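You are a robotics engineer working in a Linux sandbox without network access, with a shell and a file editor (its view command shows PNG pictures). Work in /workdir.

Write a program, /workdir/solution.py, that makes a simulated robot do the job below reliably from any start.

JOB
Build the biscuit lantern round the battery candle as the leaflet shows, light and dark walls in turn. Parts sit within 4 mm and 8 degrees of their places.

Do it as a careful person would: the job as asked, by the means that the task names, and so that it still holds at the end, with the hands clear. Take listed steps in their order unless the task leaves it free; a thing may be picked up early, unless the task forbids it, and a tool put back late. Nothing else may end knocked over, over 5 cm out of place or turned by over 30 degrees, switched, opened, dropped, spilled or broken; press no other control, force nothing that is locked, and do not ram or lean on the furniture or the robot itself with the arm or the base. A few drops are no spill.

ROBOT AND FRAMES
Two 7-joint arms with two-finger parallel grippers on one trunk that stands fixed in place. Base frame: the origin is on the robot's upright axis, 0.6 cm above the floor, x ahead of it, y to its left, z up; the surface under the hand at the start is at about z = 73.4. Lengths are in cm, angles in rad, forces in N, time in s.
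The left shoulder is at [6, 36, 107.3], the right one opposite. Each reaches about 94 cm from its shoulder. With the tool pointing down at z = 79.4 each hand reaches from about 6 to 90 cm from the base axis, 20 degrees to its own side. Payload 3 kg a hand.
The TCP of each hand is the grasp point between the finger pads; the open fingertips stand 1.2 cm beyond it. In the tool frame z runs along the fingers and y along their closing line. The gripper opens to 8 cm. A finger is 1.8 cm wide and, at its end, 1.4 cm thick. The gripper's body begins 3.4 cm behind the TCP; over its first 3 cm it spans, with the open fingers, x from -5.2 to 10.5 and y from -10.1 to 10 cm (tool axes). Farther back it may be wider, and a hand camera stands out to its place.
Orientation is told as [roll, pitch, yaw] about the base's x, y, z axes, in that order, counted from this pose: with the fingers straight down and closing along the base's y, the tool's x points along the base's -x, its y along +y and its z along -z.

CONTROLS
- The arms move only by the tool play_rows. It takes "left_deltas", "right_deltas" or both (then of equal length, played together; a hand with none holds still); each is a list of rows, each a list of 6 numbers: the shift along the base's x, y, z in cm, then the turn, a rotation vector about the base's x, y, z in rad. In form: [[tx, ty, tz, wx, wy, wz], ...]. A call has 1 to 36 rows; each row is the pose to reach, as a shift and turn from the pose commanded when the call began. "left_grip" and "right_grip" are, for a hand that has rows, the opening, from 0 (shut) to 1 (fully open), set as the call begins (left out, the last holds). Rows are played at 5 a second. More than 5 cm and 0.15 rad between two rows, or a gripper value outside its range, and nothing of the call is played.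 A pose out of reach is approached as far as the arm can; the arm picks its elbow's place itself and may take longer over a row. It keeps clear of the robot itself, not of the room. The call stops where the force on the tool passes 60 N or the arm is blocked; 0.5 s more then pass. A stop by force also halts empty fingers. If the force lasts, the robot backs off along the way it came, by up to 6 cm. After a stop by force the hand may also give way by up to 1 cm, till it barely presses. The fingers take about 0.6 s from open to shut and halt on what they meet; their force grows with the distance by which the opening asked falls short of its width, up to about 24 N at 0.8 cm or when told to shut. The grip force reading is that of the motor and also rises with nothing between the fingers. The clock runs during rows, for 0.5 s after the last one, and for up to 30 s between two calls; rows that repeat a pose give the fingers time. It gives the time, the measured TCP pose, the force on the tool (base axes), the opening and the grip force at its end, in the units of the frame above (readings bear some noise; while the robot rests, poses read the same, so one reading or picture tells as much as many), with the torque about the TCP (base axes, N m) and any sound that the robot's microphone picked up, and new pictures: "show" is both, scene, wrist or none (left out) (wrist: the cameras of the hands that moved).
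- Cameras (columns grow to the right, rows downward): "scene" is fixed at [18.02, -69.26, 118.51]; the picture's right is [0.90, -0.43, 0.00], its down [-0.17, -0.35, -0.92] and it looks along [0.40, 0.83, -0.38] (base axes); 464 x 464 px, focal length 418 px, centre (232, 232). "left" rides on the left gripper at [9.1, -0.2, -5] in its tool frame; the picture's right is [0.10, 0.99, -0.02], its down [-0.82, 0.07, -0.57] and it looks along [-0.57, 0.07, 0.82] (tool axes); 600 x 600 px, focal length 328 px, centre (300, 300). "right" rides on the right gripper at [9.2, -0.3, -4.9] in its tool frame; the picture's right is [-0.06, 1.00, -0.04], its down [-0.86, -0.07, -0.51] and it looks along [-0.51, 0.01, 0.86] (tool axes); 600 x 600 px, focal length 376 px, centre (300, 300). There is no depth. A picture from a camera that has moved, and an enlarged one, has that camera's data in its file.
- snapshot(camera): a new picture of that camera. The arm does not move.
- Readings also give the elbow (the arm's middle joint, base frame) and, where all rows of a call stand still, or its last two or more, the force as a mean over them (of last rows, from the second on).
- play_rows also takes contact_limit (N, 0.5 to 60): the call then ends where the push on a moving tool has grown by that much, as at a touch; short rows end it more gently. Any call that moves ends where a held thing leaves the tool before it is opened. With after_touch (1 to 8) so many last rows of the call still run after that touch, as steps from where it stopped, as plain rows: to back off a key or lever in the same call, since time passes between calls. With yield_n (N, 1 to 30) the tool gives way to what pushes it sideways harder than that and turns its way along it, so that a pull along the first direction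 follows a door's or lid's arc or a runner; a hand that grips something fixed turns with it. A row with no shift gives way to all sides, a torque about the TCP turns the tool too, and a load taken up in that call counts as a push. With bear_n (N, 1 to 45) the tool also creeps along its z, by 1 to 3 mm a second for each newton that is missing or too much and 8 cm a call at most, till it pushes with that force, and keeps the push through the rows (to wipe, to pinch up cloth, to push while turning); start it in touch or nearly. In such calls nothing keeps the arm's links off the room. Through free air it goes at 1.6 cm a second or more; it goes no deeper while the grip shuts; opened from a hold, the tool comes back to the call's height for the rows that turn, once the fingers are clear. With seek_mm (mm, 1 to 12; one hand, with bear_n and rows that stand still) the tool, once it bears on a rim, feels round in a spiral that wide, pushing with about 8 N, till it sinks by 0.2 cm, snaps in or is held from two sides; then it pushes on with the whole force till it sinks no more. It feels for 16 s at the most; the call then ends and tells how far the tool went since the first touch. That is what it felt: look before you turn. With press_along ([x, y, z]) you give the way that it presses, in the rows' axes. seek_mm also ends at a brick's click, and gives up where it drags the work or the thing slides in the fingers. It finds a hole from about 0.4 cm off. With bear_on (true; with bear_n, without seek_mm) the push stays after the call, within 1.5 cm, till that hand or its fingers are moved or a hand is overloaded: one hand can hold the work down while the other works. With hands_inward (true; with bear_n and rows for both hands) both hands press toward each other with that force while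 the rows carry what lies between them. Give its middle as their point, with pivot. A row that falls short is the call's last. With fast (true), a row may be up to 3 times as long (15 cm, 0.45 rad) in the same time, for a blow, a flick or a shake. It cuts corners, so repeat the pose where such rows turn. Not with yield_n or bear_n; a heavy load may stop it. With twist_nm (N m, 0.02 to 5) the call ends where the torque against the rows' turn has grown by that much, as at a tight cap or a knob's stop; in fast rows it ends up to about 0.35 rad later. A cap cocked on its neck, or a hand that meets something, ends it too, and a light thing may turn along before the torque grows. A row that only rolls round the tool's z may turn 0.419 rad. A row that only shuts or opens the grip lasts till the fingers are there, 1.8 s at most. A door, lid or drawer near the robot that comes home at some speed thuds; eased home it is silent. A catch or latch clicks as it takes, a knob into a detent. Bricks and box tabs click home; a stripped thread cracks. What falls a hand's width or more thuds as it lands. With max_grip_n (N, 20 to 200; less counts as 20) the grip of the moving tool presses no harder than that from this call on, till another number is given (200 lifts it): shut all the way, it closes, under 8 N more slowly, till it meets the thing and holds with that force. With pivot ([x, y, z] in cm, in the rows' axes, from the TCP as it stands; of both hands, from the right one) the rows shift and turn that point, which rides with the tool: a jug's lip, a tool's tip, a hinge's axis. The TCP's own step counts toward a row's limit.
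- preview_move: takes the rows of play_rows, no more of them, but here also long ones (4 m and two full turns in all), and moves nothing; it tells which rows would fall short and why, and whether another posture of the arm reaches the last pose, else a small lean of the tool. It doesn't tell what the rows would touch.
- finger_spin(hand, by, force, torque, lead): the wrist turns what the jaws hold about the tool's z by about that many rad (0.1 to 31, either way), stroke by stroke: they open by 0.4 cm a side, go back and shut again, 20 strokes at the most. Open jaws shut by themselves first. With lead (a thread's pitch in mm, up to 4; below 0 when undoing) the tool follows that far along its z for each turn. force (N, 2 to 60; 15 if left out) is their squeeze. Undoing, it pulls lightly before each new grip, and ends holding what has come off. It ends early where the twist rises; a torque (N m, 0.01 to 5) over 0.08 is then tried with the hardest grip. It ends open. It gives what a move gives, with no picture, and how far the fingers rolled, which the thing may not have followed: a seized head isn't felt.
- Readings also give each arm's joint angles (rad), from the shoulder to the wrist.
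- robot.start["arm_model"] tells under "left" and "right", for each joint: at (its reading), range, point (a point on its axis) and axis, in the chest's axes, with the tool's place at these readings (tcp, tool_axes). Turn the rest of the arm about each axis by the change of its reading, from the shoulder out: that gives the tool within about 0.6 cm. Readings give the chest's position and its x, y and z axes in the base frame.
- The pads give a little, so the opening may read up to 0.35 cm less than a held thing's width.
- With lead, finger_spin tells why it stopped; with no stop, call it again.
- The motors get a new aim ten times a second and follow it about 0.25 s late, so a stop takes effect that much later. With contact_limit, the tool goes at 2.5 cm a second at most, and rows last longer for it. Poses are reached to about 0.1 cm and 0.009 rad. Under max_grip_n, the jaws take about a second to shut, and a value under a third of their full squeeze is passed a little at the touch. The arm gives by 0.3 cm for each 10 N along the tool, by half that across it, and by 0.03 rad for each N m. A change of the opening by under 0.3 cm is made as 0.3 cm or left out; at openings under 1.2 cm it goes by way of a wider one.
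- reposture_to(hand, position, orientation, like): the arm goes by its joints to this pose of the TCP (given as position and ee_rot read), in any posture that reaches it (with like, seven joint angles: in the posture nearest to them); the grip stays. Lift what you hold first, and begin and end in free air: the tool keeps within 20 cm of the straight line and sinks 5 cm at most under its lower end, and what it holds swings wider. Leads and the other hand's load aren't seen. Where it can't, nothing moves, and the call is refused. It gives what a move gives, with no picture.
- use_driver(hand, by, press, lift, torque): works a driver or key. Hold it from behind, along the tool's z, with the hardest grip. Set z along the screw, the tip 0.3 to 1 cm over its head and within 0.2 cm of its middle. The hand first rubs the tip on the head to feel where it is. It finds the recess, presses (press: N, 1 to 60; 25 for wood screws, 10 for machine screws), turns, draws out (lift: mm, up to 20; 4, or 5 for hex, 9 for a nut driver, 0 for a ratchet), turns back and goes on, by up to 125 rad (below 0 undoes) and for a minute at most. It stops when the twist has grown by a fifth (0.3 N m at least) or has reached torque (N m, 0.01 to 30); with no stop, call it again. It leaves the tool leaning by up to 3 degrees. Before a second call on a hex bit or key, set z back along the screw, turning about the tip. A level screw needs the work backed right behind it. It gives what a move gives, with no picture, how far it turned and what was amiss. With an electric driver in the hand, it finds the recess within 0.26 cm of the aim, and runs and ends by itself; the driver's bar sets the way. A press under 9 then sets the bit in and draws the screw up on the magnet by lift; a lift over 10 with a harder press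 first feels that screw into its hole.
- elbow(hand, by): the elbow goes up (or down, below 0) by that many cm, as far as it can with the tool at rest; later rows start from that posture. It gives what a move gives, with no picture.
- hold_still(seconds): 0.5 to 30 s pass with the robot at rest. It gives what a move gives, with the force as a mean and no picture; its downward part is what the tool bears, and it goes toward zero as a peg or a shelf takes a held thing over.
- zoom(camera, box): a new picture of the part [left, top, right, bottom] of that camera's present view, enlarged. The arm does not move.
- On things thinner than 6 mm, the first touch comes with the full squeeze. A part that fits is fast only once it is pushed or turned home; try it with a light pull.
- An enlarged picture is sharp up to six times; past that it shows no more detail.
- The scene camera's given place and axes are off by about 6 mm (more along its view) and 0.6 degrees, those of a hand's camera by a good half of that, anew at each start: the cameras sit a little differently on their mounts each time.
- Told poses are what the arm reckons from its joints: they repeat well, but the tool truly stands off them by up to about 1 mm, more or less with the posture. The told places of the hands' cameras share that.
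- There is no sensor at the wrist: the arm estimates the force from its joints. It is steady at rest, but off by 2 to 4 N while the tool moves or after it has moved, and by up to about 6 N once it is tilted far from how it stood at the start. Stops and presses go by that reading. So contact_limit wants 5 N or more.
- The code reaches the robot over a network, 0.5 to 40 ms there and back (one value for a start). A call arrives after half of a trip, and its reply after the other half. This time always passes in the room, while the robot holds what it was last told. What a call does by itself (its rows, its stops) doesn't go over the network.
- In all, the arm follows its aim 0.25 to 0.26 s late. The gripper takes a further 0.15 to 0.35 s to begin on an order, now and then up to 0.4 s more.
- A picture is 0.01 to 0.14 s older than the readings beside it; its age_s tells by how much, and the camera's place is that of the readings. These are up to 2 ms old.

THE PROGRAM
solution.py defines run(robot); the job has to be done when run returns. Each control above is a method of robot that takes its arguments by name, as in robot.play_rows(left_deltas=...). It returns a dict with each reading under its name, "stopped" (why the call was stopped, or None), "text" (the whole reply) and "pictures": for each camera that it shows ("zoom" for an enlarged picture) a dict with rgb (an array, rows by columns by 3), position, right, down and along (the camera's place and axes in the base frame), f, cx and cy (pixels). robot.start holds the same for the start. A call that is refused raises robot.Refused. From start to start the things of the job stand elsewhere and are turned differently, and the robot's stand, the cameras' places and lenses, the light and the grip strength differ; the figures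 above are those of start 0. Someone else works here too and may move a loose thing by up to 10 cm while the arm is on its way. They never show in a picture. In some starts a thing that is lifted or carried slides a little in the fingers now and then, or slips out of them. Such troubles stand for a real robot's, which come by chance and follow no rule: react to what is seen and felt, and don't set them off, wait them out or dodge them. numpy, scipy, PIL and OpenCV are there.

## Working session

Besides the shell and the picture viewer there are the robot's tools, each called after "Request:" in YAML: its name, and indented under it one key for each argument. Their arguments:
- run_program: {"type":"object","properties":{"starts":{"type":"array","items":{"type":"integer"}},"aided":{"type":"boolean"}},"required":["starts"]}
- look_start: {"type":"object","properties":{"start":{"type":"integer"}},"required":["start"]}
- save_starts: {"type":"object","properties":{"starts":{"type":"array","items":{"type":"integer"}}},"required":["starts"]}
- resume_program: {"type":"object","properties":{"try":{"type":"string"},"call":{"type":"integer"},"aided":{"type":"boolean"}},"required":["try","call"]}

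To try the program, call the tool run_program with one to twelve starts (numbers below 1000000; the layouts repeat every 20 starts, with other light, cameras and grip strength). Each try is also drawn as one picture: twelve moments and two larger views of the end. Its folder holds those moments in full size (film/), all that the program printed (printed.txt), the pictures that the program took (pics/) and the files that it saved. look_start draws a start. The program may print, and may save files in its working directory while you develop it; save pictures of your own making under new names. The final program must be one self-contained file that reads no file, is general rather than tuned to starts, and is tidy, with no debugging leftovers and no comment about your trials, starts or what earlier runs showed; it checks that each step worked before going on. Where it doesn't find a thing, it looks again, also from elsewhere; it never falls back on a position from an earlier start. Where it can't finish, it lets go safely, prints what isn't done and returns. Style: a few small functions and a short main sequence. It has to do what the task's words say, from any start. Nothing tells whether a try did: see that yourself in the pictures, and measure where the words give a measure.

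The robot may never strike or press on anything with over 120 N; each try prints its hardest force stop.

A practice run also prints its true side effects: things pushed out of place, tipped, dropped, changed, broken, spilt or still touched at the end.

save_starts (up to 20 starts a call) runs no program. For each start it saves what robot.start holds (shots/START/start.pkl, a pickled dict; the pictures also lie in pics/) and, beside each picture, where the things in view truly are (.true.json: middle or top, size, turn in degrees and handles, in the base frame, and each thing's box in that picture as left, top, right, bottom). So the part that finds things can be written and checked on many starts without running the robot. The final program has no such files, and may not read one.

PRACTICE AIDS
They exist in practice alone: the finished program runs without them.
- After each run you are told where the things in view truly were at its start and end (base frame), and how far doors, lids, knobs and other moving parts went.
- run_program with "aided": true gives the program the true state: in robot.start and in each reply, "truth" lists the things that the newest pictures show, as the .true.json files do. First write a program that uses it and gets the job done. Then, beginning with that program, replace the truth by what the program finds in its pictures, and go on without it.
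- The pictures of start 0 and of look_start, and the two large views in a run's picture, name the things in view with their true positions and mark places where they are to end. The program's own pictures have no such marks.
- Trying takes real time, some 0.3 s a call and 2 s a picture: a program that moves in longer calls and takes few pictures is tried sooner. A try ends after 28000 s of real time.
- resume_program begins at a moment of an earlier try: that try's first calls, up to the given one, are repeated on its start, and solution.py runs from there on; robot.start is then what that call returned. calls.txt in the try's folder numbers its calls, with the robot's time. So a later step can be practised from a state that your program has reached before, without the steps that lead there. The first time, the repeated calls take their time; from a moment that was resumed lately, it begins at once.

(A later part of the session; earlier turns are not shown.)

```bash
cd /workdir && cat src/a_geometry.py src/b_parts.py src/c_vision.py
```

```text
import contextlib
import copy
import functools
import itertools
from collections import Counter
from dataclasses import dataclass

import cv2
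import numpy as np
from numpy.linalg import inv, norm
from scipy import ndimage, optimize
from scipy.spatial import cKDTree
from scipy.spatial.transform import Rotation

X, Y, Z = np.eye(3)
DOWN = np.diag([-1.0, 1, -1, 1])
TABLE = 73.4


class Trouble(Exception):
    """A step did not go as planned."""


# ---------------------------------------------------------------- geometry

def frame(shift=(0, 0, 0), turn=(0, 0, 0)):
    """4 x 4 pose from a shift and a rotation vector, or a stack of poses from stacks of them."""
    shift, turn = np.broadcast_arrays(np.asarray(shift, float), np.asarray(turn, float))
    pose = np.zeros(shift.shape[:-1] + (4, 4))
    pose[..., :3, :3] = Rotation.from_rotvec(turn.reshape(-1, 3).copy()).as_matrix().reshape(shift.shape + (3,))
    pose[..., :3, 3], pose[..., 3, 3] = shift, 1
    return pose


def turn_of(pose):
    return Rotation.from_matrix(pose[..., :3, :3].reshape(-1, 3, 3)).as_rotvec().reshape(pose.shape[:-2] + (3,))


def twist_of(pose):
    return np.r_[pose[:3, 3], turn_of(pose)]


def moved(pose, points):
    return np.asarray(points) @ np.swapaxes(pose[..., :3, :3], -1, -2) + pose[..., None, :3, 3]


def raised(pose, height):
    return frame(np.multiply.outer(height, Z)) @ pose


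def spun(angle, axis=Z):
    return frame(turn=np.multiply.outer(angle, axis))


def unit(vectors):
    return vectors / np.maximum(norm(vectors, axis=-1, keepdims=True), 1e-9)


def swing(a, b):
    """Shortest rotation vector that takes the direction a to b."""
    axis = np.cross(a, b)
    return unit(axis) * np.arctan2(norm(axis, axis=-1), np.sum(a * b, axis=-1))[..., None]


def circle(count):
    return np.arange(count) * 2 * np.pi / count


def lathe(profile, sides=32):
    """Vertex grid of a solid turned from an anticlockwise (radius, height) outline; a flat faces x."""
    radius, height = np.array(profile, float).T[:, :, None]
    angle = (np.arange(sides + 1) + 0.5) * 2 * np.pi / sides
    radius = radius / np.cos(np.pi / sides)
    return np.stack([radius * np.cos(angle), radius * np.sin(angle), height + 0 * angle], axis=-1)


def box(low, high):
    low, high = np.array(low, float), np.array(high, float)
    return (lathe([(0, -1), (1, -1), (1, 1), (0, 1)], 4) + 1) / 2 * (high - low) + low


class Shape:
    """Solids as triangles, points on their edges (with the two faces' normals) and points on their faces."""

    def __init__(self, *grids, spacing=0.25):
        triangles, edges, skin = [], [], []
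        for solid, grid in enumerate(grids):
            a, b = grid[:, :-1], grid[:, 1:]
            c, d = np.roll(b, -1, axis=0), np.roll(a, -1, axis=0)
            normals = unit(np.cross(c - a, d - b))
            for i, j in np.argwhere(norm(normals, axis=-1) > 0.5):
                p, q, r, s, normal = a[i, j], b[i, j], c[i, j], d[i, j], normals[i, j]
                triangles += [(p, q, r), (p, r, s)]
                for end, other in (q, normals[i - 1, j]), (s, normals[i, j - 1]):
                    edges += [(p + t * (end - p), unit(end - p), normal, other)
                              for t in self.steps(norm(end - p), spacing)]
                skin += [np.r_[(p + u * (q - p)) * (1 - v) + (s + u * (r - s)) * v, normal, solid]
                         for v in self.steps(norm(s - p), spacing)
                         for u in self.steps(norm((q - p) * (1 - v) + (r - s) * v), spacing)]
        self.triangles, self.edges, self.skin = np.array(triangles), np.array(edges), np.array(skin)
        self.corners = np.unique(self.triangles.reshape(-1, 3).round(4), axis=0)
        self.points = np.vstack([self.corners, self.edges[:, 0], self.skin[:, :3]])
        self.middle = (self.corners.min(axis=0) + self.corners.max(axis=0)) / 2
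        self.radius = norm(self.corners - self.middle, axis=1).max()

    @staticmethod
    def steps(length, spacing):
        count = int(np.ceil(length / spacing - 1e-6))
        return (np.arange(count) + 0.5) / max(count, 1)

    def outline(self, pose, eye, screens=()):
        """Edge points that show from eye, their directions, and the outward normal of those on the silhouette."""
        point, along, first, second = np.swapaxes(self.edges, 0, 1)
        sight = moved(inv(pose), [eye]) - point
        facing = np.sum(first * sight, axis=1) > 0, np.sum(second * sight, axis=1) > 0
        rim = facing[0] != facing[1]
        crease = (np.sum(first * second, axis=1) < 0.3) | (abs((first - second) @ pose[2, :3]) > 0.55)
        keep = np.flatnonzero(rim | crease & facing[0])
        keep = keep[~hidden(eye, moved(pose, point[keep]), np.vstack([moved(pose, self.triangles), *screens]))]
        return point[keep], along[keep], (unit(first + second) * rim[:, None])[keep]


def hidden(eye, points, triangles):
    """Which points lie behind one of the triangles, seen from eye."""
    corners = triangles - eye
    sides = np.cross(np.roll(corners, -1, axis=1), np.roll(corners, -2, axis=1))
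    volume = np.sum(sides[:, 0] * corners[:, 0], axis=1)
    real = abs(volume) > 1e-4
    u, v, w = np.swapaxes(sides[real] / volume[real, None, None], 0, 1) @ (points - eye).T
    return ((u >= 0) & (v >= 0) & (w >= 0) & (u + v + w > 1.002)).any(axis=0)


# ---------------------------------------------------------------- the kit (cm, at scale 1; z = 0 is a part's foot)

FLOOR, RAIL, SLOT, WALL_HEIGHT = 1.82, 3.0, 4.8, 8.77
BOARD_MIDDLE, BOARD_HALF, BOARD_THICKNESS = np.array([-2, 0]), np.array([17.5, 31]), 1.2
PLUG, DECK, TUBE, RING_HEIGHT = 0.8, 1.4, 6.6, 1.3
CEILING = FLOOR + WALL_HEIGHT - 0.68


def disc(radius, low, high, sides=32):
    return lathe([(0, low), (radius, low), (radius, high), (0, high)], sides)


def ring(radius):
    return [lathe([(0.85, 0), (radius - 0.06, 0), (radius, 0.06), (radius, 1.24), (radius - 0.06, 1.3), (0.85, 1.3)])]


def crescent():
    angle = np.linspace(-1, 1, 25)[:, None]
    outer = 1.98 * (np.sin(2.26 * angle) * X - np.cos(2.26 * angle) * Z) + 4.78 * Z
    inner = 1.54 * (np.sin(1.71 * angle) * X - np.cos(1.71 * angle) * Z) + 5.78 * Z
    return [np.array([outer + 0.34 * Y, outer - 0.34 * Y, inner - 0.34 * Y, inner + 0.34 * Y]), disc(0.28, 0, 2.8, 12)]


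WALL = [box((-2.29, -0.3, 0), (2.29, 0.3, WALL_HEIGHT))]
SOLIDS = {
    "holders": [box((x + side - 0.3, y - 2, 0), (x + side + 0.3, y + 2, 1.4))
                for x in (-10.4, -2.6, 5.2) for y in (16.4, 25) for side in (-0.66, 0.66)]
    + [disc(1.1, 0, 1.4, 12) + [-14.5, -26.5, 0]],
    "base": [lathe([(5.135, FLOOR), (5.608, FLOOR), (5.608, RAIL), (5.305, RAIL), (5.135, 2.83)], 6),
             lathe([(3.992, FLOOR), (4.468, FLOOR), (4.468, 2.84), (4.308, RAIL), (3.992, RAIL)], 6),
             lathe([(1.915, FLOOR), (2.353, FLOOR), (2.353, 2.39), (2.04, 2.39), (1.915, 2.265)]),
             disc(6.39, 1.19, FLOOR, 6), disc(8, 0, 1.19, 48)],
    "candle": [lathe([(0, 0), (1.8, 0), (1.8, 1.74), (1.72, 1.82), (0, 1.82)]),
               lathe([(0, 1.82), (0.22, 1.82), (0.4, 2.4), (0.28, 2.95), (0.05, 3.5), (0, 3.5)], 12)],
    "star wall": WALL,
    "arch wall": WALL,
    "roof": [disc(5.99, PLUG, DECK, 6), disc(4.3, 0, PLUG, 6),
             lathe([(0.35, DECK), (0.7, DECK), (0.7, 6.48), (0.58, TUBE), (0.43, TUBE), (0.35, 6.5)], 20)],
    "large ring": ring(2.8),
    "small ring": ring(2.1),
    "dome": [lathe([(0.83, 0), (1.66, 0), (1.77, 0.55), (1.73, 1.15), (1.48, 1.75), (1.1, 2.2), (0.83, 2.2)])],
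    "crescent": crescent(),
}
# Colour of a face that looks up: log of green against white, of red against green, of green against blue.
TONES = {"base": (-0.1, 0.02, 0.02), "candle": (-0.15, 0.04, 0.04), "star wall": (-0.39, 0.24, 0.63),
         "arch wall": (-1.29, 0.39, 0.45), "roof": (-0.4, 0.22, 0.61), "large ring": (-1.3, 0.39, 0.41),
         "small ring": (-0.34, 0.22, 0.62), "dome": (-0.52, 0.31, -0.06), "crescent": (-0.3, 0.2, 1.12)}
# Grips: height on the part, how much higher the fingers may still take it, and the headings of the hand.
ROUND, FACES, EDGES = circle(24), circle(2), circle(2) + np.pi / 2
WALL_GRIPS = [(7.8, 0.4, FACES)] + [(height, 1.35, EDGES) for height in (7.5, 6, 4.4, 2.8, 1.3)]
RING_GRIPS = [(0.65, 1.3, ROUND)]
GRIPS = {"candle": [(1.9, 0.6, ROUND), (2.3, 0.2, ROUND), (0.9, 0.4, ROUND)], "star wall": WALL_GRIPS,
         "arch wall": WALL_GRIPS, "roof": [(4.6, 1.0, ROUND)], "large ring": RING_GRIPS, "small ring": RING_GRIPS,
         "dome": [(0.75, 1.05, ROUND)], "crescent": [(4.1, 0.4, FACES), (4.78, 1.35, EDGES)]}
# Seats: the place on the base, the headings that count, how deep the part goes in, how far it may slide home by itself.
SEATS = {"candle": ((FLOOR + 0.08) * Z, ROUND, 0.5, 0.1),
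         "star wall": (FLOOR * Z - SLOT * X, circle(3), RAIL - FLOOR, 0.1),
         "arch wall": (FLOOR * Z + SLOT * X, circle(3), RAIL - FLOOR, 0.1),
         "roof": (CEILING * Z, circle(6), 0.68, 0.1),
         "large ring": ((CEILING + DECK) * Z, ROUND, TUBE - DECK, 1.1),
         "small ring": ((CEILING + DECK + RING_HEIGHT) * Z, ROUND, TUBE - DECK - RING_HEIGHT, 1.1),
         "dome": ((CEILING + DECK + 2 * RING_HEIGHT) * Z, ROUND, TUBE - DECK - 2 * RING_HEIGHT, 1.1),
         "crescent": ((CEILING + TUBE - 2.3) * Z, circle(1), 2.3, 0.6)}
FLAT = "star wall", "arch wall", "crescent"
STEPS = ["candle"] + 3 * ["star wall"] + 3 * ["arch wall"] + ["roof", "large ring", "small ring", "dome", "crescent"]


@dataclass(eq=False)
class Thing:
    kind: str
    shape: Shape
    pose: np.ndarray

    @property
    def middle(self):
        return moved(self.pose, [self.shape.middle])[0]


# ---------------------------------------------------------------- seeing

class View:
    """One picture with its camera's pose and white, and the triangles of the hands that screen it."""

    def __init__(self, picture, pose, white, screens):
        self.rgb = np.asarray(picture["rgb"], np.float32)
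        self.pose, self.f = pose, picture["f"]
        self.centre = np.array([picture["cx"], picture["cy"]]) - 0.5
        self.white, self.screens = white, screens

    def project(self, points):
        local = (points - self.pose[:3, 3]) @ self.pose[:3, :3]
        return local[..., :2] / np.maximum(local[..., 2:], 0.1) * self.f + self.centre

    def shows(self, pixels):
        return ((pixels > 2) & (pixels < len(self.rgb) - 3)).all(axis=-1)

    def colours(self, pixels):
        """Colours at these pixels, as shares of white."""
        grid = pixels.reshape(len(pixels), -1, 2).astype(np.float32)
        found = cv2.remap(self.rgb, grid, None, cv2.INTER_LINEAR, borderMode=cv2.BORDER_REPLICATE)
        return found.reshape(pixels.shape[:-1] + (3,)) / self.white.astype(np.float32)

    def edge_field(self, pixels, faint):
        """Strength (0 to 1) and doubled direction of the edges on this grid of pixels, as complex numbers."""
        flat = np.sqrt(self.colours(pixels))
        vivid = 2 * flat - 1.4 * flat.mean(axis=2, keepdims=True)
        slope = (cv2.Sobel(vivid, -1, 0, 1) + 1j * cv2.Sobel(vivid, -1, 1, 0)) / 4
        return -np.sum(slope ** 2, axis=2) / (np.sum(abs(slope) ** 2, axis=2) + faint ** 2)


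def edge_profiles(view, shape, pose, step, span, screens):
    """Contrast across each visible model edge, in steps (cm), and how a small motion of the part shifts that edge."""
    point, along, outward = shape.outline(pose, view.pose[:3, 3], view.screens + list(screens))
    keep = np.flatnonzero(view.shows(view.project(moved(pose, point))))
    if len(keep) < 8:
        return np.zeros((0, 2 * span + 1)), np.zeros((0, 6))
    keep = keep[::1 + len(keep) // 500]
    point, along = moved(pose, point[keep]), along[keep] @ pose[:3, :3].T
    pixel = view.project(point)
    scale = view.f / np.mean((point - view.pose[:3, 3]) @ view.pose[:3, 2])
    tangent = unit(view.project(point + 0.01 * along) - pixel)
    normal = tangent[:, ::-1] * [1, -1]
    motions = [X, Y, Z] + [np.cross(axis, point - pose[:3, 3]) for axis in (X, Y, Z)]
    shifts = [np.sum((view.project(point + 1e-3 * m) - pixel) * normal, axis=1) / scale / 1e-3 for m in motions]

    def strip(offset):
        across = (np.arange(-span, span + 1) * step * scale + offset)[:, None, None] * normal[:, None, None]
        beside = np.linspace(-1, 1, 4)[:, None] * np.clip(0.08 * scale, 1, 4) * tangent[:, None, None]
        return view.colours(pixel[:, None, None] + across + beside).mean(axis=2)

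    half = max(0.7 * step * scale, 1.2)
    change = np.sqrt(strip(half)) - np.sqrt(strip(-half))
    return norm(2 * change - 1.4 * change.mean(axis=2, keepdims=True), axis=2), np.array(shifts).T


def nudged(pose, twist):
    """The pose shifted, and turned about its own origin, in base axes."""
    return frame(pose[:3, 3] + twist[:3], twist[3:]) @ frame(-pose[:3, 3]) @ pose


def best_twist(support, shifts, start, spread):
    """Random search for the motion that puts most edges on their support; unit is the allowed give."""
    rng = np.random.default_rng(0)
    rows, span = np.arange(len(support)), support.shape[1] // 2
    best, cover = start, np.eye(6) * spread ** 2
    for count in 3000, 700, 700, 700:
        trials = np.vstack([best, rng.multivariate_normal(best, cover, count)])
        index = np.clip(np.rint((trials - start) @ shifts.T), -span, span).astype(int) + span
        score = support[rows, index].mean(axis=1) - 0.002 * np.sum(trials ** 2, axis=1)
        elite = trials[np.argsort(-score)[:25]]
        best, cover = elite[0], np.cov(elite.T) * 0.7
    return best


def fit(shape, pose, views, give, screens=(), steps=(0.1, 0.05, 0.025, 0.012, 0.012)):
    """Pose that lays the model's edges on those in the pictures, and the share of edges that are met.

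    give: six twists (columns, or their diagonal) by which the pose may well be off."""
    give, x, quality = np.diag(give) if np.ndim(give) == 1 else give, np.zeros(6), 0.0
    for stage, step in enumerate(steps):
        span = 24 if stage == 0 else 12
        found = [edge_profiles(view, shape, nudged(pose, give @ x), step, span, screens) for view in views]
        contrast, shifts = np.vstack([f[0] for f in found]), np.vstack([f[1] for f in found]) @ give / step
        if len(contrast) == 0:
            return pose, 0.0
        support = contrast ** 2 / (contrast ** 2 + 0.05 ** 2)
        if step > 0.02:
            spread = min(1.0, span / 3 / np.sqrt(np.mean(np.sum(shifts ** 2, axis=1))))
            x = best_twist(ndimage.gaussian_filter1d(support, 0.8, axis=1), shifts, x, spread)
            continue
        offsets, rows = np.arange(-span, span + 1), np.arange(len(contrast))
        contrast = ndimage.gaussian_filter1d(contrast, 1, axis=1)
        peaks = (contrast == ndimage.maximum_filter1d(contrast, 3, axis=1)) * (abs(offsets) < span) * support
        index = np.argmax(peaks * np.exp(-(offsets / 7) ** 2), axis=1)
        wanted = offsets[index] + shifts @ x
        for _ in range(8):
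            weight = peaks[rows, index] / (1 + ((wanted - shifts @ x) / 2.5) ** 2)
            x = np.linalg.solve(shifts.T * weight @ shifts + 40 * np.eye(6), shifts.T * weight @ wanted)
        quality = np.mean(peaks[rows, index] * (abs(wanted - shifts @ x) < 7))
    return nudged(pose, give @ x), quality


def upside_down(wall, scale, views):
    """Whether the line of white icing that marks a wall's foot shows at the top of its model."""
    band = np.mgrid[-1.8:1.8:37j, 0.3:1, 1.2:2:9j].reshape(3, -1).T
    band, white = band[abs(band[:, 0]) > 0.9], np.zeros(2)
    for view in views:
        sight = unit(moved(inv(wall.pose), [view.pose[:3, 3]])[0])
        foot = band * [1, np.sign(sight[1]), 1]
        ends = np.array([foot, WALL_HEIGHT * Z + foot * [1, 1, -1]]) * scale
        blue = view.colours(view.project(moved(wall.pose, ends)))[..., 2]
        white += sight[1] ** 2 * np.ptp(np.percentile(blue, [30, 90], axis=1), axis=0)
    return white[1] > 1.3 * white[0]
```

```bash
cd /workdir && cat src/d_find.py src/e_arm.py src/f_setup.py
```

```text
def alike(kind, colours, upness=1.0):
    """How near these colours are to that of the kind, on faces that look up by so much."""
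    tone = np.log(colours + 0.02) @ [[0, 1, 0], [1, -1, 1], [0, 0, -1]] + 0.75 * (1 - upness) * X
    misses = (tone - TONES[kind]) / [0.55, 0.12, 0.14 + 0.12 * abs(TONES[kind][2])]
    return np.exp(-0.5 * np.sum(misses ** 2, axis=-1)).astype(np.float32)


def likeness(kind, shape, pose, views):
    """Share of the part's faces that show in its colour."""
    skin = shape.skin[shape.skin[:, 6] == 0]
    skin = skin[::1 + len(skin) // 300]
    points, normals = moved(pose, skin[:, :3]), skin[:, 3:6] @ pose[:3, :3].T
    met, seen = 0, 1e-9
    for view in views:
        sight, pixels = view.pose[:3, 3] - points, view.project(points)
        area = np.maximum(np.sum(normals * sight, axis=1), 0) / norm(sight, axis=1) ** 3 * view.shows(pixels)
        met, seen = met + area @ alike(kind, view.colours(pixels), normals[:, 2:]), seen + area.sum()
    return met / seen


class Survey:
    """Pictures laid over each other on level sheets above the board; things are sharp on the sheet at their height."""
    CELL = np.array([0.2, 0.2, 0.4])

    def __init__(self, views, board):
        self.views, self.board = views, board
        self.grid = np.mgrid[-140:115, -200:200, 0:1].T[0].swapaxes(0, 1) * self.CELL
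        self.sheet, self.stain = functools.cache(self.sheet), functools.cache(self.stain)

    def sheet(self, level):
        """Mean colours, and mean strength of edges in each of eight directions."""
        points = moved(self.board, self.grid + level * self.CELL * Z)
        colours, field, cover = 0, 0, 1e-12
        for view in self.views:
            pixels = view.project(points)
            weight = view.shows(pixels) / np.sum((points - view.pose[:3, 3]) ** 2, axis=2) ** 2
            field = field + weight * view.edge_field(pixels, 0.07)
            colours, cover = colours + weight[..., None] * np.sqrt(view.colours(pixels)), cover + weight
        edges = [(field / cover * np.exp(-1j * angle)).real.astype(np.float32) for angle in circle(8)]
        return (colours / cover[..., None]) ** 2, edges

    def stain(self, level, kind):
        return alike(kind, self.sheet(level)[0])

    def match(self, kind, shape, rest):
        """How well the part's top outline and colour are met at each cell, with the part posed as rest."""
        point, along, _ = shape.outline(rest, 500 * Z)
        along = along @ rest[:3, :3].T
        edges = np.c_[moved(rest, point) / self.CELL, np.arctan2(along[:, 1], along[:, 0]) * 8 / np.pi]
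        faces = moved(rest, shape.skin[shape.skin[:, 3:6] @ rest[2, :3] > 0.4, :3]) / self.CELL
        edges, faces = (np.rint(np.random.default_rng(0).permutation(a)[:n]).astype(int) for a, n in ((edges, 60), (faces, 20)))
        outline = sum(np.roll(self.sheet(level)[1][way % 8], (-i, -j), (0, 1)) for i, j, level, way in edges)
        colour = sum(np.roll(self.stain(level, kind), (-i, -j), (0, 1)) for i, j, level in faces)
        return outline / len(edges) * np.sqrt(colour / len(faces))

    def peaks(self, kind, shape, rests, count):
        """The best poses, one for a place, from among the rests at each cell."""
        scores = np.array([self.match(kind, shape, rest) for rest in rests])
        best = scores.max(axis=0)
        order = np.argsort(-(best * (best == ndimage.maximum_filter(best, 7))).ravel())[:count]
        return [(best[i, j], self.board @ frame(self.grid[i, j]) @ rests[scores[:, i, j].argmax()])
                for i, j in zip(*np.unravel_index(order, best.shape))]


def rests(kind, shape, table, fallen):
    """Ways in which a part stands or leans on the board's edge, or else lies, with its middle over the origin."""
    if kind == "base":
        ways = [(0, circle(12) / 6, [0])]
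    elif kind == "roof":
        ways = [(0.2, circle(24), [table, 0])] if fallen else [(0, circle(12) / 6, [0])]
    elif kind in FLAT:
        ways = [(np.pi / 2, circle(36), [table, 0, 0.8, 1.5])] if fallen else [(0, circle(24) / 2, [0])]
    elif fallen:
        ways = [(tilt, circle(12), [table, 0, 1.6]) for tilt in (0.3, 0.7, np.pi / 2, 1.9, 2.4)]
        ways += [(tilt, [0], np.arange(table, 3.5, 0.4)) for tilt in (0, np.pi)]
    else:
        ways = [(0, [0], [table, 0]), (0.3, circle(4), [table]), (0.6, circle(4), [table])]
    turned = [(spun(heading) @ spun(tilt, X) @ frame(-shape.middle), ground)
              for tilt, headings, grounds in ways for heading in headings for ground in grounds]
    return [raised(pose, ground - moved(pose, shape.corners)[:, 2].min()) for pose, ground in turned]


def level_outlines(views, middle):
    """Points, round the middle, on the outlines of whatever stands there: bent edges on which the views agree."""
    grid, found = np.mgrid[-14:14:0.2, -14:14:0.2, 0:1].T[0] + middle, []
    for height in np.arange(0.4, 11, 0.4):
        field = np.mean([view.edge_field(view.project(grid + height * Z), 0.03) for view in views], axis=0)
        lines, count = ndimage.label(abs(field) > 0.6, np.ones((3, 3)))
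        length, *way = (ndimage.sum_labels(a, lines, range(count + 1)) for a in (abs(field), field.real, field.imag))
        found.append(grid[(lines > 0) & ((length - np.hypot(*way))[lines] > 8)] + height * Z)
    return np.vstack(found)


# ---------------------------------------------------------------- the arms

FINGER = Shape(box((-0.9, 0, -0.7), (0.9, 1.4, 1.2)), box((-1, 0.2, -3.4), (1, 2.4, -0.7)), spacing=0.8)
PALM = Shape(box((-2.3, -10.2, -5), (2.3, 10.2, -3.4)), box((-5.4, -1.8, -8), (-2.3, 1.8, -3.9)), spacing=0.95)
WRIST = Shape(box((-3.2, -10.2, -9.7), (3.2, 10.2, -5)), disc(5, -28, -9.7, 8), spacing=2.5)
CAMERA = Shape(box((-1.9, -2, -3.4), (2.5, 2, 1.1)), box((-6, -0.8, -5), (-1.9, 0.8, -1)), spacing=1.0)
TOUCH = 0.3


class Arm:
    """One arm with its gripper and hand camera."""

    def __init__(self, robot, side):
        self.robot, self.side, self.sign = robot, side, 1 if side == "left" else -1
        self.model = {key: np.array(value) for key, value in robot.start["arm_model"][side].items()}
        self.chest = np.array(robot.start["chest position"])
        self.shoulder = self.chest + self.model["point"][0]
        self.home = frame(self.shoulder + [36, 8 * self.sign, 0]) @ DOWN
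        self.read(robot.start)
        picture = robot.start["pictures"][side]
        camera = frame(picture["position"])
        camera[:3, :3] = np.transpose([picture["right"], picture["down"], picture["along"]])
        self.mount = inv(self.pose) @ frame(camera[:3, 3], turn_of(camera))
        self.f, self.width, self.white = picture["f"], len(picture["rgb"]), np.full(3, 180.0)
        self.aim, self.other, self.held, self.hold = self.pose, None, None, None
        self.rng = np.random.default_rng(0)

    def read(self, reply):
        turn = Rotation.from_euler("xyz", reply[self.side + "_ee_rot"]).as_rotvec()
        self.pose = frame(reply[self.side + "_position"], turn) @ DOWN
        self.joints = np.array(reply[self.side + "_joint angles"])
        self.gap, self.squeeze = reply[self.side + "_finger_gap"], reply[self.side + "_finger_force"]

    def points(self, gap):
        """Points all over the hand, in the tool's frame."""
        finger = FINGER.points + gap / 2 * Y
        return np.vstack([finger, finger * [1, -1, 1], PALM.points, WRIST.points, CAMERA.points + self.mount[:3, 3]])

    def screen(self, pose, gap):
        finger = FINGER.triangles + gap / 2 * Y
        return moved(pose, np.vstack([finger, finger * [1, -1, 1], PALM.triangles, WRIST.triangles]))

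    def bearing(self, point):
        return np.arctan2(point[..., 1] - self.shoulder[1], point[..., 0] - self.shoulder[0])

    def split(self, pose):
        """Place, lean and heading of the tool; the heading is counted within the wrist's range."""
        lean = swing(-Z, pose[..., :3, 2])
        middle = self.bearing(pose[..., :3, 3] - 20 * pose[..., :3, 2]) + self.sign * self.model["range"][6].mean()
        heading = (turn_of(frame(turn=-lean) @ pose @ DOWN)[..., 2] - middle + np.pi) % (2 * np.pi) - np.pi + middle
        return np.concatenate([pose[..., :3, 3], lean, heading[..., None]], axis=-1)

    def forward(self, joints):
        """Tool poses, and the joints' axes and places, for rows of joint angles."""
        pose, axes, points = frame(np.tile(self.chest, (len(joints), 1))), [], []
        for angle, axis, point in zip((joints - self.model["at"]).T, unit(self.model["axis"]), self.model["point"]):
            axes.append(pose[:, :3, :3] @ axis)
            points.append(moved(pose, [point])[:, 0])
            pose = pose @ frame(point, angle[:, None] * axis) @ frame(-point)
        tool = frame(self.model["tcp"])
        tool[:3, :3] = self.model["tool_axes"].T
        return pose @ tool, np.array(axes), np.array(points)

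    def solve(self, poses):
        """Which poses are reached, elbow up and with room to spare, and points along the arm in each of them."""
        low, high = (self.model["range"] + [0.2, -0.2]).T
        low[3] = 0.85
        bearing = self.bearing(poses[:, :3, 3])
        joints = np.tile([0, 0.4, 0, 1.7, 0, 1.0, 0], (len(poses), 1))
        joints[:, 0], joints[:, 6] = -self.sign * bearing, self.sign * (self.split(poses)[:, 6] - bearing)
        for _ in range(18):
            pose, axes, points = self.forward(joints)
            error = np.c_[(poses - pose)[:, :3, 3] / 30, turn_of(poses @ inv(pose))]
            jacobian = np.concatenate([np.cross(axes, pose[:, :3, 3] - points) / 30, axes], axis=2).transpose(1, 2, 0)
            jacobian[:, :, 2] *= 0.3
            back = jacobian.transpose(0, 2, 1)
            change = (back @ np.linalg.solve(jacobian @ back + 0.003 * np.eye(6), error[..., None]))[..., 0]
            joints = np.clip(joints + np.clip(change, -0.4, 0.4) * [1, 1, 0.3, 1, 1, 1, 1], low, high)
        hand = moved(poses, [[0, 0, -15], [0, 7, -6], [0, -7, -6], [7, 0, -6], [0, 0, 0]])
        limbs = np.concatenate([np.linspace(points[3], points[5], 6, axis=1), hand], axis=1)
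        return norm(error, axis=1) < 0.003, limbs, joints

    def forearm(self, joints):
        """Points on the underside of the forearm and wrist, for rows of joint angles."""
        _, axes, points = self.forward(joints)
        sides = np.stack([unit(points[3] - points[5]), axes[5]], axis=1)
        return points[5][:, None] + np.mgrid[-2:24:2.5, -12:13:3].reshape(2, -1).T @ sides - 6 * Z

    def path(self, stops, pace):
        """Poses, one for each row, from the first stop through the others at up to pace cm a row."""
        stops, rows = self.split(np.array(stops)), []
        for start, way in zip(stops, np.diff(stops, axis=0)):
            count = int(np.ceil(max(0.1, norm(way[:3]) / pace, (norm(way[3:6]) + abs(way[6])) / 0.14)))
            rows += [start + way * (i + 1) / count for i in range(count)]
        rows = np.array(rows)
        return frame(rows[:, :3], rows[:, 3:6]) @ spun(rows[:, 6]) @ DOWN

    def play(self, goals, pace, **options):
        """Go through the goals; gives the reason why they were not reached, or None."""
        for _ in range(4):
            reason = self.play_once(goals, pace, **options)
            if not (reason and "left the tool" in reason and (not self.held or self.grips())):
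                break
        return reason

    def play_once(self, goals, pace, gap=None, **options):
        poses = self.path([self.aim, *goals], pace)
        if gap is not None:
            options[self.side + "_grip"] = float(np.clip(gap / 8, 0, 1))
        for rows in np.array_split(poses, (len(poses) + 35) // 36):
            deltas = np.c_[(rows - self.aim)[:, :3, 3], turn_of(rows @ inv(self.aim))]
            reply = self.robot.play_rows(**{self.side + "_deltas": deltas.tolist()}, **options)
            self.read(reply)
            if self.held:
                self.held.pose = self.pose @ self.hold
            miss = twist_of(inv(rows[-1]) @ self.pose)
            if reply["stopped"] or norm(miss[:3]) > 0.5 or norm(miss[3:]) > 0.04:
                self.aim = self.pose
                return reply["stopped"] or "it fell short"
            self.aim = rows[-1] @ frame(0.2 * miss[:3], 0.2 * miss[3:])
        return None

    def move(self, *goals, pace=4.0, **options):
        reason = self.play(goals, pace, **options)
        if reason:
            raise Trouble(f"the {self.side} arm stopped: {reason}")

    def jaws(self, gap):
        rows = {self.side + "_deltas": [[0] * 6], self.side + "_grip": float(min(gap / 8, 1))}
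        self.read(self.robot.play_rows(**rows))

    def feel(self, readings=4):
        """Mean squeeze of the jaws once they have come to rest."""
        forces = []
        for _ in range(readings):
            self.read(self.robot.hold_still(seconds=0.5))
            forces.append(self.squeeze)
        return np.mean(forces[1:])

    def grips(self):
        return self.squeeze > 2 * TOUCH or self.feel(10) > TOUCH / 2

    def pinch(self, width, once):
        """Grip with a few newtons; gives whether the jaws bear on something of about this width.

        Jaws that stall more than half a millimetre from the opening asked squeeze hard, which crushes biscuit.
        A change of 0.22 cm is made as 0.3 cm, so they bear on the part without being asked to pass its width.
        With once, the first hold is kept, since the part would topple if it were let go."""
        if width < 1:
            return self.pinch_thin(width, once)
        self.jaws(width + (0.46 if once else 0.55))
        touched = np.inf
        for attempt in range(10):
            self.jaws(self.gap - 0.3)
            self.jaws(self.gap - 0.22)
            force = self.feel()
            if force > 0.6 and once or force > 1.7 - 0.08 * attempt and touched - self.gap < 0.06:
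                return True
            if self.gap < 0.94 * width - 0.2:
                break
            touched = self.gap if force > 0.6 else np.inf
            self.jaws(self.gap + 0.5)
        return False

    def poise(self, width):
        """The jaws move by whole millimetres: stir them till they stand where that takes them just past a thin part."""
        for stir in range(60):
            if abs((self.gap - max(width - 0.015, 0.59)) % 0.1 - 0.066) > 0.013 + 0.0003 * stir:
                self.jaws(self.rng.uniform(0.85, 0.95) if self.gap > 1.03 else self.rng.uniform(1.1, 1.19))
            elif self.gap < 1.3:
                self.jaws(1.6)
            else:
                return

    def pinch_thin(self, width, once):
        for enough in [TOUCH] * 2 if once else [1.0, 0.8, 0.6, 0.5, 0.4]:
            self.poise(width)
            self.feel()
            self.jaws(max(width - 0.015, 0.57))
            if self.feel() > enough:
                return True
            self.jaws(1.15)
            self.jaws(0.95)
        return False

    def picture(self, target=None, radius=None):
        """The hand camera's whole view, or an enlarged one of a ball round the target."""
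        camera, window = self.pose @ self.mount, [0, 0, self.width, self.width]
        if target is not None:
            local = moved(inv(camera), [target])[0]
            half = int(np.clip(radius * norm(local) / local[2] ** 2 * self.f, self.width / 12, self.width / 2))
            u, v = np.clip(local[:2] / local[2] * self.f + self.width / 2, half, self.width - half).astype(int).tolist()
            window = [u - half, v - half, u + half, v + half]
        picture = self.robot.zoom(camera=self.side, box=window)["pictures"]["zoom"]
        return View(picture, camera, self.white, [arm.screen(arm.pose, arm.gap) for arm in (self, self.other)])

    def facing(self, target, turned, distance):
        """Poses, turned so from pointing down, in which the camera sees the target clear of the fingers."""
        return frame(target) @ turned @ DOWN @ frame(-self.mount[:3, 3] - distance * unit(Z - 0.38 * X))

    def vantage(self, target, heading, distance, lean=0.0):
        """Reachable pose that shows the target to the camera; the tool leans outward as far as it has to."""
        across = np.cross(unit((target - self.shoulder) * [1, 1, 0]), Z)
        poses = self.facing(target, spun(np.arange(lean, 1.0, 0.1), across) @ spun(heading), distance)
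        return poses[np.argmax(self.solve(poses)[0])]

    def park(self):
        """Go aside, and take the elbow-up posture again if the arm has strayed from it."""
        if norm(self.aim - self.home) > 1:
            self.play([raised(self.aim, max(0, self.home[2, 3] - self.aim[2, 3] - 8))], 4)
            if self.play([self.home], 4) or abs(self.joints[2]) > 0.4:
                self.reposture(self.home)

    def reposture(self, pose):
        angles = Rotation.from_matrix((pose @ DOWN)[:3, :3]).as_euler("xyz")
        with contextlib.suppress(self.robot.Refused):
            self.read(self.robot.reposture_to(hand=self.side, position=pose[:3, 3].tolist(),
                                              orientation=angles.tolist(), like=self.solve(pose[None])[2][0].tolist()))
            self.aim = self.pose


# ---------------------------------------------------------------- finding the base and truing the cameras

def spot_base(view, height):
    """How well the white double ring of the base shows on a level plane at this height, where, and how large."""
    cell, best = 0.25, (0, None, 1)
    ground = np.stack(np.meshgrid(np.arange(30, 105, cell), np.arange(-45, 50, cell), height, indexing="ij"), -1)[:, :, 0]
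    pixels = view.project(ground)
    blue = ndimage.gaussian_filter(view.colours(pixels)[..., 2] * view.shows(pixels), 1.2)
    spread = np.sqrt(ndimage.uniform_filter(blue ** 2, 61) - ndimage.uniform_filter(blue, 61) ** 2 + 0.002)
    radius = np.hypot(*np.mgrid[-30:31, -30:31]) * cell
    for size in np.arange(0.84, 1.13, 0.02):
        pattern = np.interp(radius / size, [1.5, 2.1, 2.7, 3.5, 4.2, 4.8, 5.5, 6.5], [0, 0.8, 0, 0, 1, 0.6, 1, 0])
        score = cv2.filter2D(blue, -1, (pattern - pattern.mean()) / pattern.std() / pattern.size) / spread
        best = max(best, (score.max(), ground.reshape(-1, 3)[score.argmax()], size), key=lambda found: found[0])
    return best


def seek_base(arms):
    """Rough place of the base's rails, from one outlook after another till they show clearly."""
    for ahead, aside, heading in (50, 26, 0.5), (56, 12, 0.1), (48, 30, 0), (62, 24, 1.0):
        found = []
        for arm in arms:
            arm.other.park()
            arm.move(frame([ahead, arm.sign * aside, 108], -arm.sign * heading * Z) @ DOWN)
            found.append(spot_base(arm.picture(), TABLE + 4))
        score, place, _ = max(found, key=lambda spot: spot[0])
        if score > 0.6:
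            return place
    raise Trouble("the base was not found")


def sight_base(view, shape, height):
    """Pose of a base of scale 1 that fits this picture, or None."""
    score, place, size = spot_base(view, height)
    if score < 0.4:
        return None
    place = view.pose[:3, 3] + (place - view.pose[:3, 3]) / size
    give = np.diag([0.4, 0.4, 0, 0.01, 0.01, 0.07])
    give[:3, 2] = 0.03 * (place - view.pose[:3, 3])
    starts = frame(place - 2.6 * Z) @ spun(np.radians([-24, -12, 0, 12, 24]))
    pose, quality = max((fit(shape, start, [view], give) for start in starts), key=lambda found: found[1])
    pose, quality = fit(shape, max(pose @ spun(circle(6)), key=np.trace), [view], give)
    return pose if quality > 0.6 else None


def sight_all_round(arm, shape, place):
    """(Arm, tool pose, base as the camera sees it) from several sides; the rails also give the camera's white."""
    rails = moved(spun(circle(6)), [[5.45, y, RAIL] for y in range(-2, 3)]).reshape(-1, 3)
    sightings, whites = [], []
    arm.other.park()
    for heading, distance, lean in (1.2, 25, 0), (0, 42, 0), (0, 30, 0.55), (0, 23, 0), (-1.5, 36, 0.4), (-2.9, 25, 0):
        arm.play([arm.vantage(place, arm.bearing(place) + arm.sign * heading, distance, lean)] * 3, pace=4)
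        view = arm.picture(place - Z, 11)
        pose = sight_base(view, shape, place[2])
        if pose is not None:
            sightings.append((arm, arm.pose, inv(view.pose) @ pose))
            whites.append(view.colours(view.project(moved(pose, rails))) * view.white)
    if len(sightings) < 3:
        raise Trouble("the base does not show clearly")
    arm.white = np.percentile(np.vstack(whites), 75, axis=0)
    return sightings


def true_up(arms, sightings):
    """Pose and scale of the base on which the sightings agree once the cameras' mounts are corrected."""
    def errors(x):
        mounts = {arm: arm.mount @ frame(fix[:3], fix[3:]) for arm, fix in zip(arms, x[5:].reshape(2, 6))}
        misses = [twist_of(inv(frame(x[:3], x[3] * Z)) @ tool @ mounts[arm] @ frame(seen[:3, 3] * x[4], turn_of(seen)))
                  for arm, tool, seen in sightings]
        return np.r_[np.ravel(misses / np.repeat([0.03, 0.0015], 3)), x[5:] / np.repeat([0.3, 0.006] * 2, 3)]

    arm, tool, seen = sightings[0]
    start = np.r_[twist_of(tool @ arm.mount @ seen)[[0, 1, 2, 5]], 1, np.zeros(12)]
    x = optimize.least_squares(errors, start, loss="soft_l1", f_scale=1.5, x_scale="jac").x
    if np.percentile(abs(errors(x)), 85) > 6:
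        raise Trouble("the views of the base do not agree")
    for arm, fix in zip(arms, x[5:].reshape(2, 6)):
        arm.mount = arm.mount @ frame(fix[:3], fix[3:])
    return frame(x[:3], x[3] * Z), x[4]
```

```bash
cd /workdir && cat src/g_bench.py src/h_plan.py
```

```text
# ---------------------------------------------------------------- what stands where

STILL, LEANING = np.diag([0.1, 0.1, 0.04, 0.01, 0.01, 0.03]), np.diag([0.25, 0.25, 0.15, 0.1, 0.1, 0.08])
SLIDING = np.diag([0.2, 0.2, 0.02, 0.001, 0.001, 0.03])
LANDMARKS = {"base": SLIDING, "roof": np.diag([0.2, 0.2, 0.03, 0.004, 0.004, 0.03])}


class Bench:
    """The two arms, the board, the parts that lie loose or are built in, and what was seen beside the board."""

    def __init__(self, arms):
        place, shape = seek_base(arms), Shape(*SOLIDS["base"])
        sightings = [seen for arm in arms[::-1] for seen in sight_all_round(arm, shape, place)]
        self.board, self.scale = true_up(arms, sightings)
        self.shapes = {kind: Shape(*[solid * self.scale for solid in solids]) for kind, solids in SOLIDS.items()}
        self.holders, self.base = self.thing("holders", self.board), self.thing("base", self.board)
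        self.arms, self.built, self.loose = arms, [self.base], []
        self.surveys, self.clutter, self.failed_grips = 0, np.zeros((0, 3)), []

    def thing(self, kind, pose):
        return Thing(kind, self.shapes[kind], pose)

    def without(self, *things):
        return [thing for thing in [self.holders] + self.built + self.loose if thing not in things]

    def missing(self):
        return list((Counter(STEPS) - Counter(thing.kind for thing in self.without())).elements())

    def wants(self, part):
        """Whether such a part is still missing and its place is not that of a known thing."""
        return part.kind in self.missing() and not any(overlap(part, thing) for thing in self.without())

    def sway(self):
        """How far the mouth of the roof's tube stands off the base's axis."""
        roof = next((thing for thing in self.built if thing.kind == "roof"), self.base)
        return ((roof.pose - self.base.pose) @ [0, 0, TUBE * self.scale, 1])[:3] * [1, 1, 0]

    def beyond(self, places):
        """How far places, in the board's frame, lie beyond its front or rear edge, and beyond its sides."""
        return abs(places[..., :2] - BOARD_MIDDLE * self.scale) - BOARD_HALF * self.scale

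    def refit(self, thing, views, give, tries=1, least=0.42):
        """Put the thing's model where the views show it; gives how well they do, or 0 if they do not."""
        screens = [moved(near.pose, near.shape.triangles) for near in self.without(thing)
                   if norm(near.middle - thing.middle) < near.shape.radius + 14]
        rng, quality = np.random.default_rng(0), -1
        for attempt in range(tries):
            spread = max(1, attempt / 8)
            start = nudged(thing.pose, give @ rng.normal(0, 1.5 * spread * (attempt > 0), 6))
            found = fit(thing.shape, start, views, give * np.sqrt(spread), screens)
            if found[1] > max(quality + 0.02 * spread, 0.58 * (spread > 1.5) - 0.01):
                pose, quality = found
            if quality > max(0.7 - 0.01 * attempt, 0.58):
                break
        colour = likeness(thing.kind, thing.shape, pose, views)
        if quality < (least if colour > 0.1 else 0.6):
            return 0
        change = pose @ inv(thing.pose)
        for rider in self.built[self.built.index(thing):] if thing in self.built else [thing]:
            rider.pose = change @ rider.pose
        return quality * (colour + 1e-3) ** 0.3

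    def detect(self, views, guesses):
        """Add the missing parts that the views show clearly to the loose ones; gives those that are in doubt."""
        sheets, known, tried = Survey(views, self.board), list(self.loose), []
        fresh = [(0.3, part) for part in guesses]
        for fallen in False, True:
            for kind, count in Counter(self.missing()).items():
                poses = rests(kind, self.shapes[kind], -BOARD_THICKNESS * self.scale, fallen)
                fresh += [(score, self.thing(kind, pose))
                          for score, pose in sheets.peaks(kind, self.shapes[kind], poses, 3 + 3 * count)]
            while fresh:
                score, part = fresh.pop()
                near = sorted(views, key=lambda view: (not view.shows(view.project(part.middle)),
                                                       norm(view.pose[:3, 3] - part.middle)))
                standing = part.pose[2, 2] > 0.999 and part.shape.radius > 3.2
                tried.append((self.refit(part, near[:4], 1.5 * SLIDING if standing else LEANING), score, part))
            self.loose = list(known)
            for merit, _, part in sorted(tried, key=lambda entry: -entry[0]):
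                if merit > (0.4 if part.pose[2, 2] > 0.85 else 0.55) and self.wants(part):
                    self.loose.append(part)
        return [part for *_, part in sorted(tried, key=lambda entry: -entry[0] - entry[1])]


def overlap(part, thing):
    """Whether much of the part lies inside the thing."""
    points, skin = moved(inv(thing.pose) @ part.pose, part.shape.points[::10]), thing.shape.skin
    distance, nearest = cKDTree(skin[:, :3]).query(points)
    outward = np.sum((points - skin[nearest, :3]) * skin[nearest, 3:6], axis=1)
    inside = (distance < 1) & (outward < 0.3 * distance - 0.15)
    centred = norm(part.middle - thing.middle) < 0.5 and thing.kind != "roof"
    return centred or np.mean(inside) > 0.08 or np.mean(distance < 0.25) > 0.55


class Relief:
    """Height of the bench at each place: near to what it is, padded, and wide of all that may stand off the board."""
    CELL, HALF = 0.2, 300

    def __init__(self, bench, things):
        self.board = bench.board
        self.places = (np.indices((2 * self.HALF,) * 2).transpose(1, 2, 0) - self.HALF) * self.CELL
        beyond = bench.beyond(self.places)
        self.outside = beyond.max(axis=2)
        ground = np.where(self.outside < 0.2, 0, -BOARD_THICKNESS * bench.scale)
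        tops = np.full(ground.shape, -9.0)
        np.maximum.at(tops, *self.cells(bench.clutter - 0.4 * Z))
        tops = ndimage.maximum_filter(tops, 5)
        for thing in things:
            np.maximum.at(tops, *self.cells(moved(thing.pose, thing.shape.points)))
        behind = np.interp(beyond[..., 0] * (self.places[..., 0] > 0), [1, 6, 8], [-1.4, 6, 27])
        beside = np.where(beyond[..., 1] > 2.5, 8.5, -9)
        self.near = np.maximum(ground + 0.1, ndimage.maximum_filter(tops, 3) + 0.2)
        self.padded = np.maximum(ground, ndimage.maximum_filter(tops, 11) + 0.6)
        self.wide = np.max([self.padded, behind, beside], axis=0)

    def cells(self, points):
        x, y, z = np.moveaxis(moved(inv(self.board), points), -1, 0)
        return tuple(np.clip(a / self.CELL + self.HALF + 0.5, 0, 2 * self.HALF - 1).astype(int) for a in (x, y)), z

    def rise(self, points):
        """How far the points have to rise to be well clear of everything."""
        cells, height = self.cells(points)
        return (self.wide[cells] - height).max(axis=-1)

    def strain(self, poses, points):
        """How far the points have to rise, in each pose, to be just clear, and how awkward the pose is then."""
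        cells, height = self.cells(moved(poses, points))
        rise = (self.near[cells] - height).max(axis=1, initial=0)
        crowding = sum(np.sqrt(np.clip(level[cells] - height - rise[:, None], 0, 1).mean(axis=1))
                       for level in (self.padded, self.wide))
        return rise, 0.5 * rise + 2 * crowding + 1.2 * np.arccos(np.clip(-poses[:, 2, 2], -1, 1))

    def reached(self, arm, poses):
        """Which poses the arm reaches with its forearm clear."""
        reached, _, joints = arm.solve(poses)
        cells, height = self.cells(arm.forearm(joints))
        return reached & (height > self.padded[cells]).all(axis=1)

    def free_spots(self, radius):
        """Poses, in the board's frame, at the most open places on its front half."""
        room = np.minimum(ndimage.distance_transform_edt(self.near < 0.5) * self.CELL, 1 - self.outside)
        room = room * (self.places[..., 0] < 0)
        room = (room * (room == ndimage.maximum_filter(room, 25))).ravel()
        spots = []
        for index in np.argsort(-room)[:200]:
            place = np.r_[self.places.reshape(-1, 2)[index], 0]
            if room[index] >= min(room.max(), radius + 2) and all(norm(place - spot) > 4 for spot in spots):
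                spots.append(place)
        return frame(spots[:4])


# ---------------------------------------------------------------- planning

PITCHES = np.unique(np.outer(np.radians([0, 10, 20, 28, 36, 45, 55, 70, 90]), [1, -1]))
OPENING, LETTING_GO = 1.0, 0.6


@dataclass
class Site:
    """Where a part is to go: poses on the thing that bears it, how deep it goes in, how far it may slide home."""
    bearer: Thing
    seats: np.ndarray
    depth: float = 0.0
    slide: float = 0.1

    def holds(self, part):
        """Whether the part sits in one of the seats."""
        middle = frame(part.shape.middle)
        misses = inv(self.bearer.pose @ self.seats @ middle) @ part.pose @ middle
        return np.any((norm(misses[:, :3, 3], axis=1) < 0.35) & (abs(turn_of(misses)) < [0.1, 0.1, 0.132]).all(axis=1))


def site_for(bench, kind):
    offset, headings, depth, slide = SEATS[kind]
    seats = spun(headings) @ frame(offset * bench.scale)
    if kind in FLAT:
        seats = np.vstack([seats @ spun(np.pi / 2), seats @ spun(-np.pi / 2)])
    taken = [inv(bench.base.pose) @ thing.pose for thing in bench.built if thing.kind == kind]
    free = [all(norm((seat - pose)[:3, 3]) > 2 for pose in taken) for seat in seats]
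    return Site(bench.base, seats[free], depth * bench.scale, slide)


def rest_sites(bench, part):
    """Open places on the board for setting the part down, upright or lying, the better way first."""
    relief, sites = Relief(bench, bench.without(*[arm.held for arm in bench.arms])), []
    spots, headings = relief.free_spots(part.shape.radius), spun(circle(12))
    lying = headings @ spun(np.pi / 2, X) @ spun(np.arctan2(part.pose[2, 0] * (part.kind not in FLAT), part.pose[2, 1]))
    for ways in [lying, headings] if part.kind == "crescent" else [headings, lying]:
        slide = 0.1 if part.kind in FLAT and ways is headings else 0.6
        ways = ways @ frame(-part.shape.middle)
        seats = spots[:, None] @ raised(ways, -moved(ways, part.shape.corners)[..., 2].min(axis=1))
        sites.append(Site(bench.holders, seats.reshape(-1, 4, 4), slide=slide))
    return sites


def width_of(part, tool):
    """Width of the part where it is gripped, along that axis of its own on which the jaws close."""
    corners = part.shape.corners[part.shape.corners[:, 2] > (2 * DECK if part.kind == "roof" else -1)]
    return np.ptp(corners[:, np.argmax(abs(tool[:3, 1] @ part.pose[:3, :3]))])


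def best_ending(arm, relief, site, holds, costs, width):
    """(Cost, index of the hold, seat) of the easiest way to bring a part so held to one of the site's seats."""
    ends = site.bearer.pose @ site.seats[:, None] @ inv(holds)
    rise, cost = np.swapaxes([relief.strain(tools, arm.points(width + LETTING_GO)) for tools in ends], 0, 1)
    cost = cost + costs + 0.08 * abs(arm.split(ends)[..., 6] - arm.bearing(ends[..., :3, 3]))
    options = np.argwhere((rise <= site.slide) & (ends[..., 2, 2] < -0.35))
    options = options[np.argsort(cost[tuple(options.T)])]
    for first in range(0, len(options), 200):
        batch = options[first:first + 200]
        for seat, hold in batch[relief.reached(arm, ends[tuple(batch.T)])]:
            return cost[seat, hold], hold, site.seats[seat]
    return np.inf, None, None


def plan(bench, part, site, ignored=()):
    """(Cost, arm, tool pose for the grip, seat) of the easiest way to take the part to the site, or None."""
    relief, routes = Relief(bench, bench.without(part, *ignored)), []
    for arm, (height, slack, headings) in itertools.product(bench.arms, GRIPS[part.kind]):
        tools = part.pose @ frame(height * bench.scale * Z) @ spun(headings)[:, None] @ DOWN @ spun(PITCHES, Y)
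        roomy = moved(inv(tools) @ part.pose, part.shape.corners)[..., 2].min(axis=-1) > -2.7
        tools = tools[roomy & (tools[..., 2, 2] < -0.5) & (abs(tools[..., 2, 1]) < 0.25)]
        if len(tools) == 0 or arm.sign * part.middle[1] < -22:
            continue
        width = width_of(part, tools[0])
        rise, costs = relief.strain(tools, arm.points(width + OPENING))
        tools = raised(tools, rise)
        costs += 0.08 * abs(arm.split(tools)[:, 6] - arm.bearing(part.middle)) - 0.01 * arm.sign * part.middle[1]
        costs += abs(tools[:, 2, 1]) + 2 * (headings is EDGES)
        for failed in bench.failed_grips:
            costs += 3 * (norm((tools - failed)[:, :3, 3], axis=1) < 2) * (abs(tools[:, :3, 1] @ failed[:3, 1]) > 0.9)
        free = (rise <= slack) & relief.reached(arm, tools)
        if free.any():
            cost, index, seat = best_ending(arm, relief, site, inv(tools[free]) @ part.pose, costs[free], width)
            routes += [(cost, arm, tools[free][index], seat)] * (index is not None)
    return min(routes, key=lambda route: route[0], default=None)


def plan_ahead(bench, part, site, later):
    """As plan, but to a seat from which the part can be taken on to one of the later sites, if there are any."""
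    site = copy.copy(site)
    while len(site.seats) and (route := plan(bench, part, site)):
        parked = bench.thing(part.kind, site.bearer.pose @ route[3])
        if not later or any(plan(bench, parked, onward, [part]) for onward in later):
            return route
        site.seats = site.seats[norm(site.seats - route[3], axis=(1, 2)) > 0.72]
    return None


def blocker(bench, part, site):
    """One of the fewest loose neighbours without which the part could be taken to the site, or None."""
    near = [other for other in bench.loose if 0 < norm(other.middle - part.middle) < 14]
    near.sort(key=lambda other: norm(other.middle - part.middle))
    for count in 1, 2, 3:
        for others in itertools.combinations(near[:5], count):
            if plan(bench, part, site, others):
                return others[0]
    return None


def hemmed_in(bench, part):
    """Whether the part would be hard to take at its turn, with the lantern's walls and roof standing by then."""
    future, earlier = copy.copy(bench), STEPS[:STEPS.index(part.kind)]
    future.built, future.loose = [bench.base], [other for other in bench.loose if other.kind not in earlier]
    for kind in earlier:
        site = site_for(future, kind)
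        future.built.append(bench.thing(kind, site.bearer.pose @ site.seats[0]))
    route = plan(future, part, site_for(future, part.kind), future.loose)
    return route is None or route[0] > 2.2


def outlook(bench, arm, part, end, hold):
    """Pose from which the other arm, well clear of this one, best sees the part on its way into the seat."""
    watcher, pose = arm.other, raised(end, 2) @ hold
    target, points = moved(pose, [part.shape.middle])[0], moved(pose, part.shape.edges[::8, 0])
    headings = watcher.sign * np.radians(np.arange(-95, 40, 15))
    turned = (spun(headings)[:, None] @ spun([-0.45, -0.7], Y)).reshape(-1, 4, 4)
    poses = np.vstack([watcher.facing(target, turned, distance) for distance in (36, 43, 50, 58)] + [[watcher.home]])
    reached, limbs, _ = watcher.solve(poses)
    worker = arm.solve(arm.path([arm.aim, raised(end, 12), end], 4))[1].reshape(-1, 3)
    apart = cKDTree(worker).query(np.concatenate([limbs, (2 * limbs + limbs[-1]) / 3], axis=1))[0].min(axis=1)
    screens = np.vstack([arm.screen(end, width_of(part, part.pose @ inv(hold))) + 2 * Z]
                        + [moved(thing.pose, thing.shape.triangles) for thing in bench.without(part) if "wall" in thing.kind])
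    eyes, own = (poses @ watcher.mount)[:, :3, 3], unit((end @ arm.mount)[:3, 3] - target)
    worth = np.array([np.mean(~hidden(eye, points, screens)) for eye in eyes]) + 0.05
    worth *= (0.3 + norm(np.cross(unit(eyes - target), own), axis=1)) / np.sqrt(norm(eyes - target, axis=1))
    if part.kind in FLAT:
        worth *= 0.1 + abs(unit(eyes - target) @ end[:3, 1])
    worth *= reached & (apart > 19) & (poses[:, 2, 3] > bench.board[2, 3] + 22)
    return poses[np.argmax(worth[:-1])] if worth[:-1].any() else watcher.home
```

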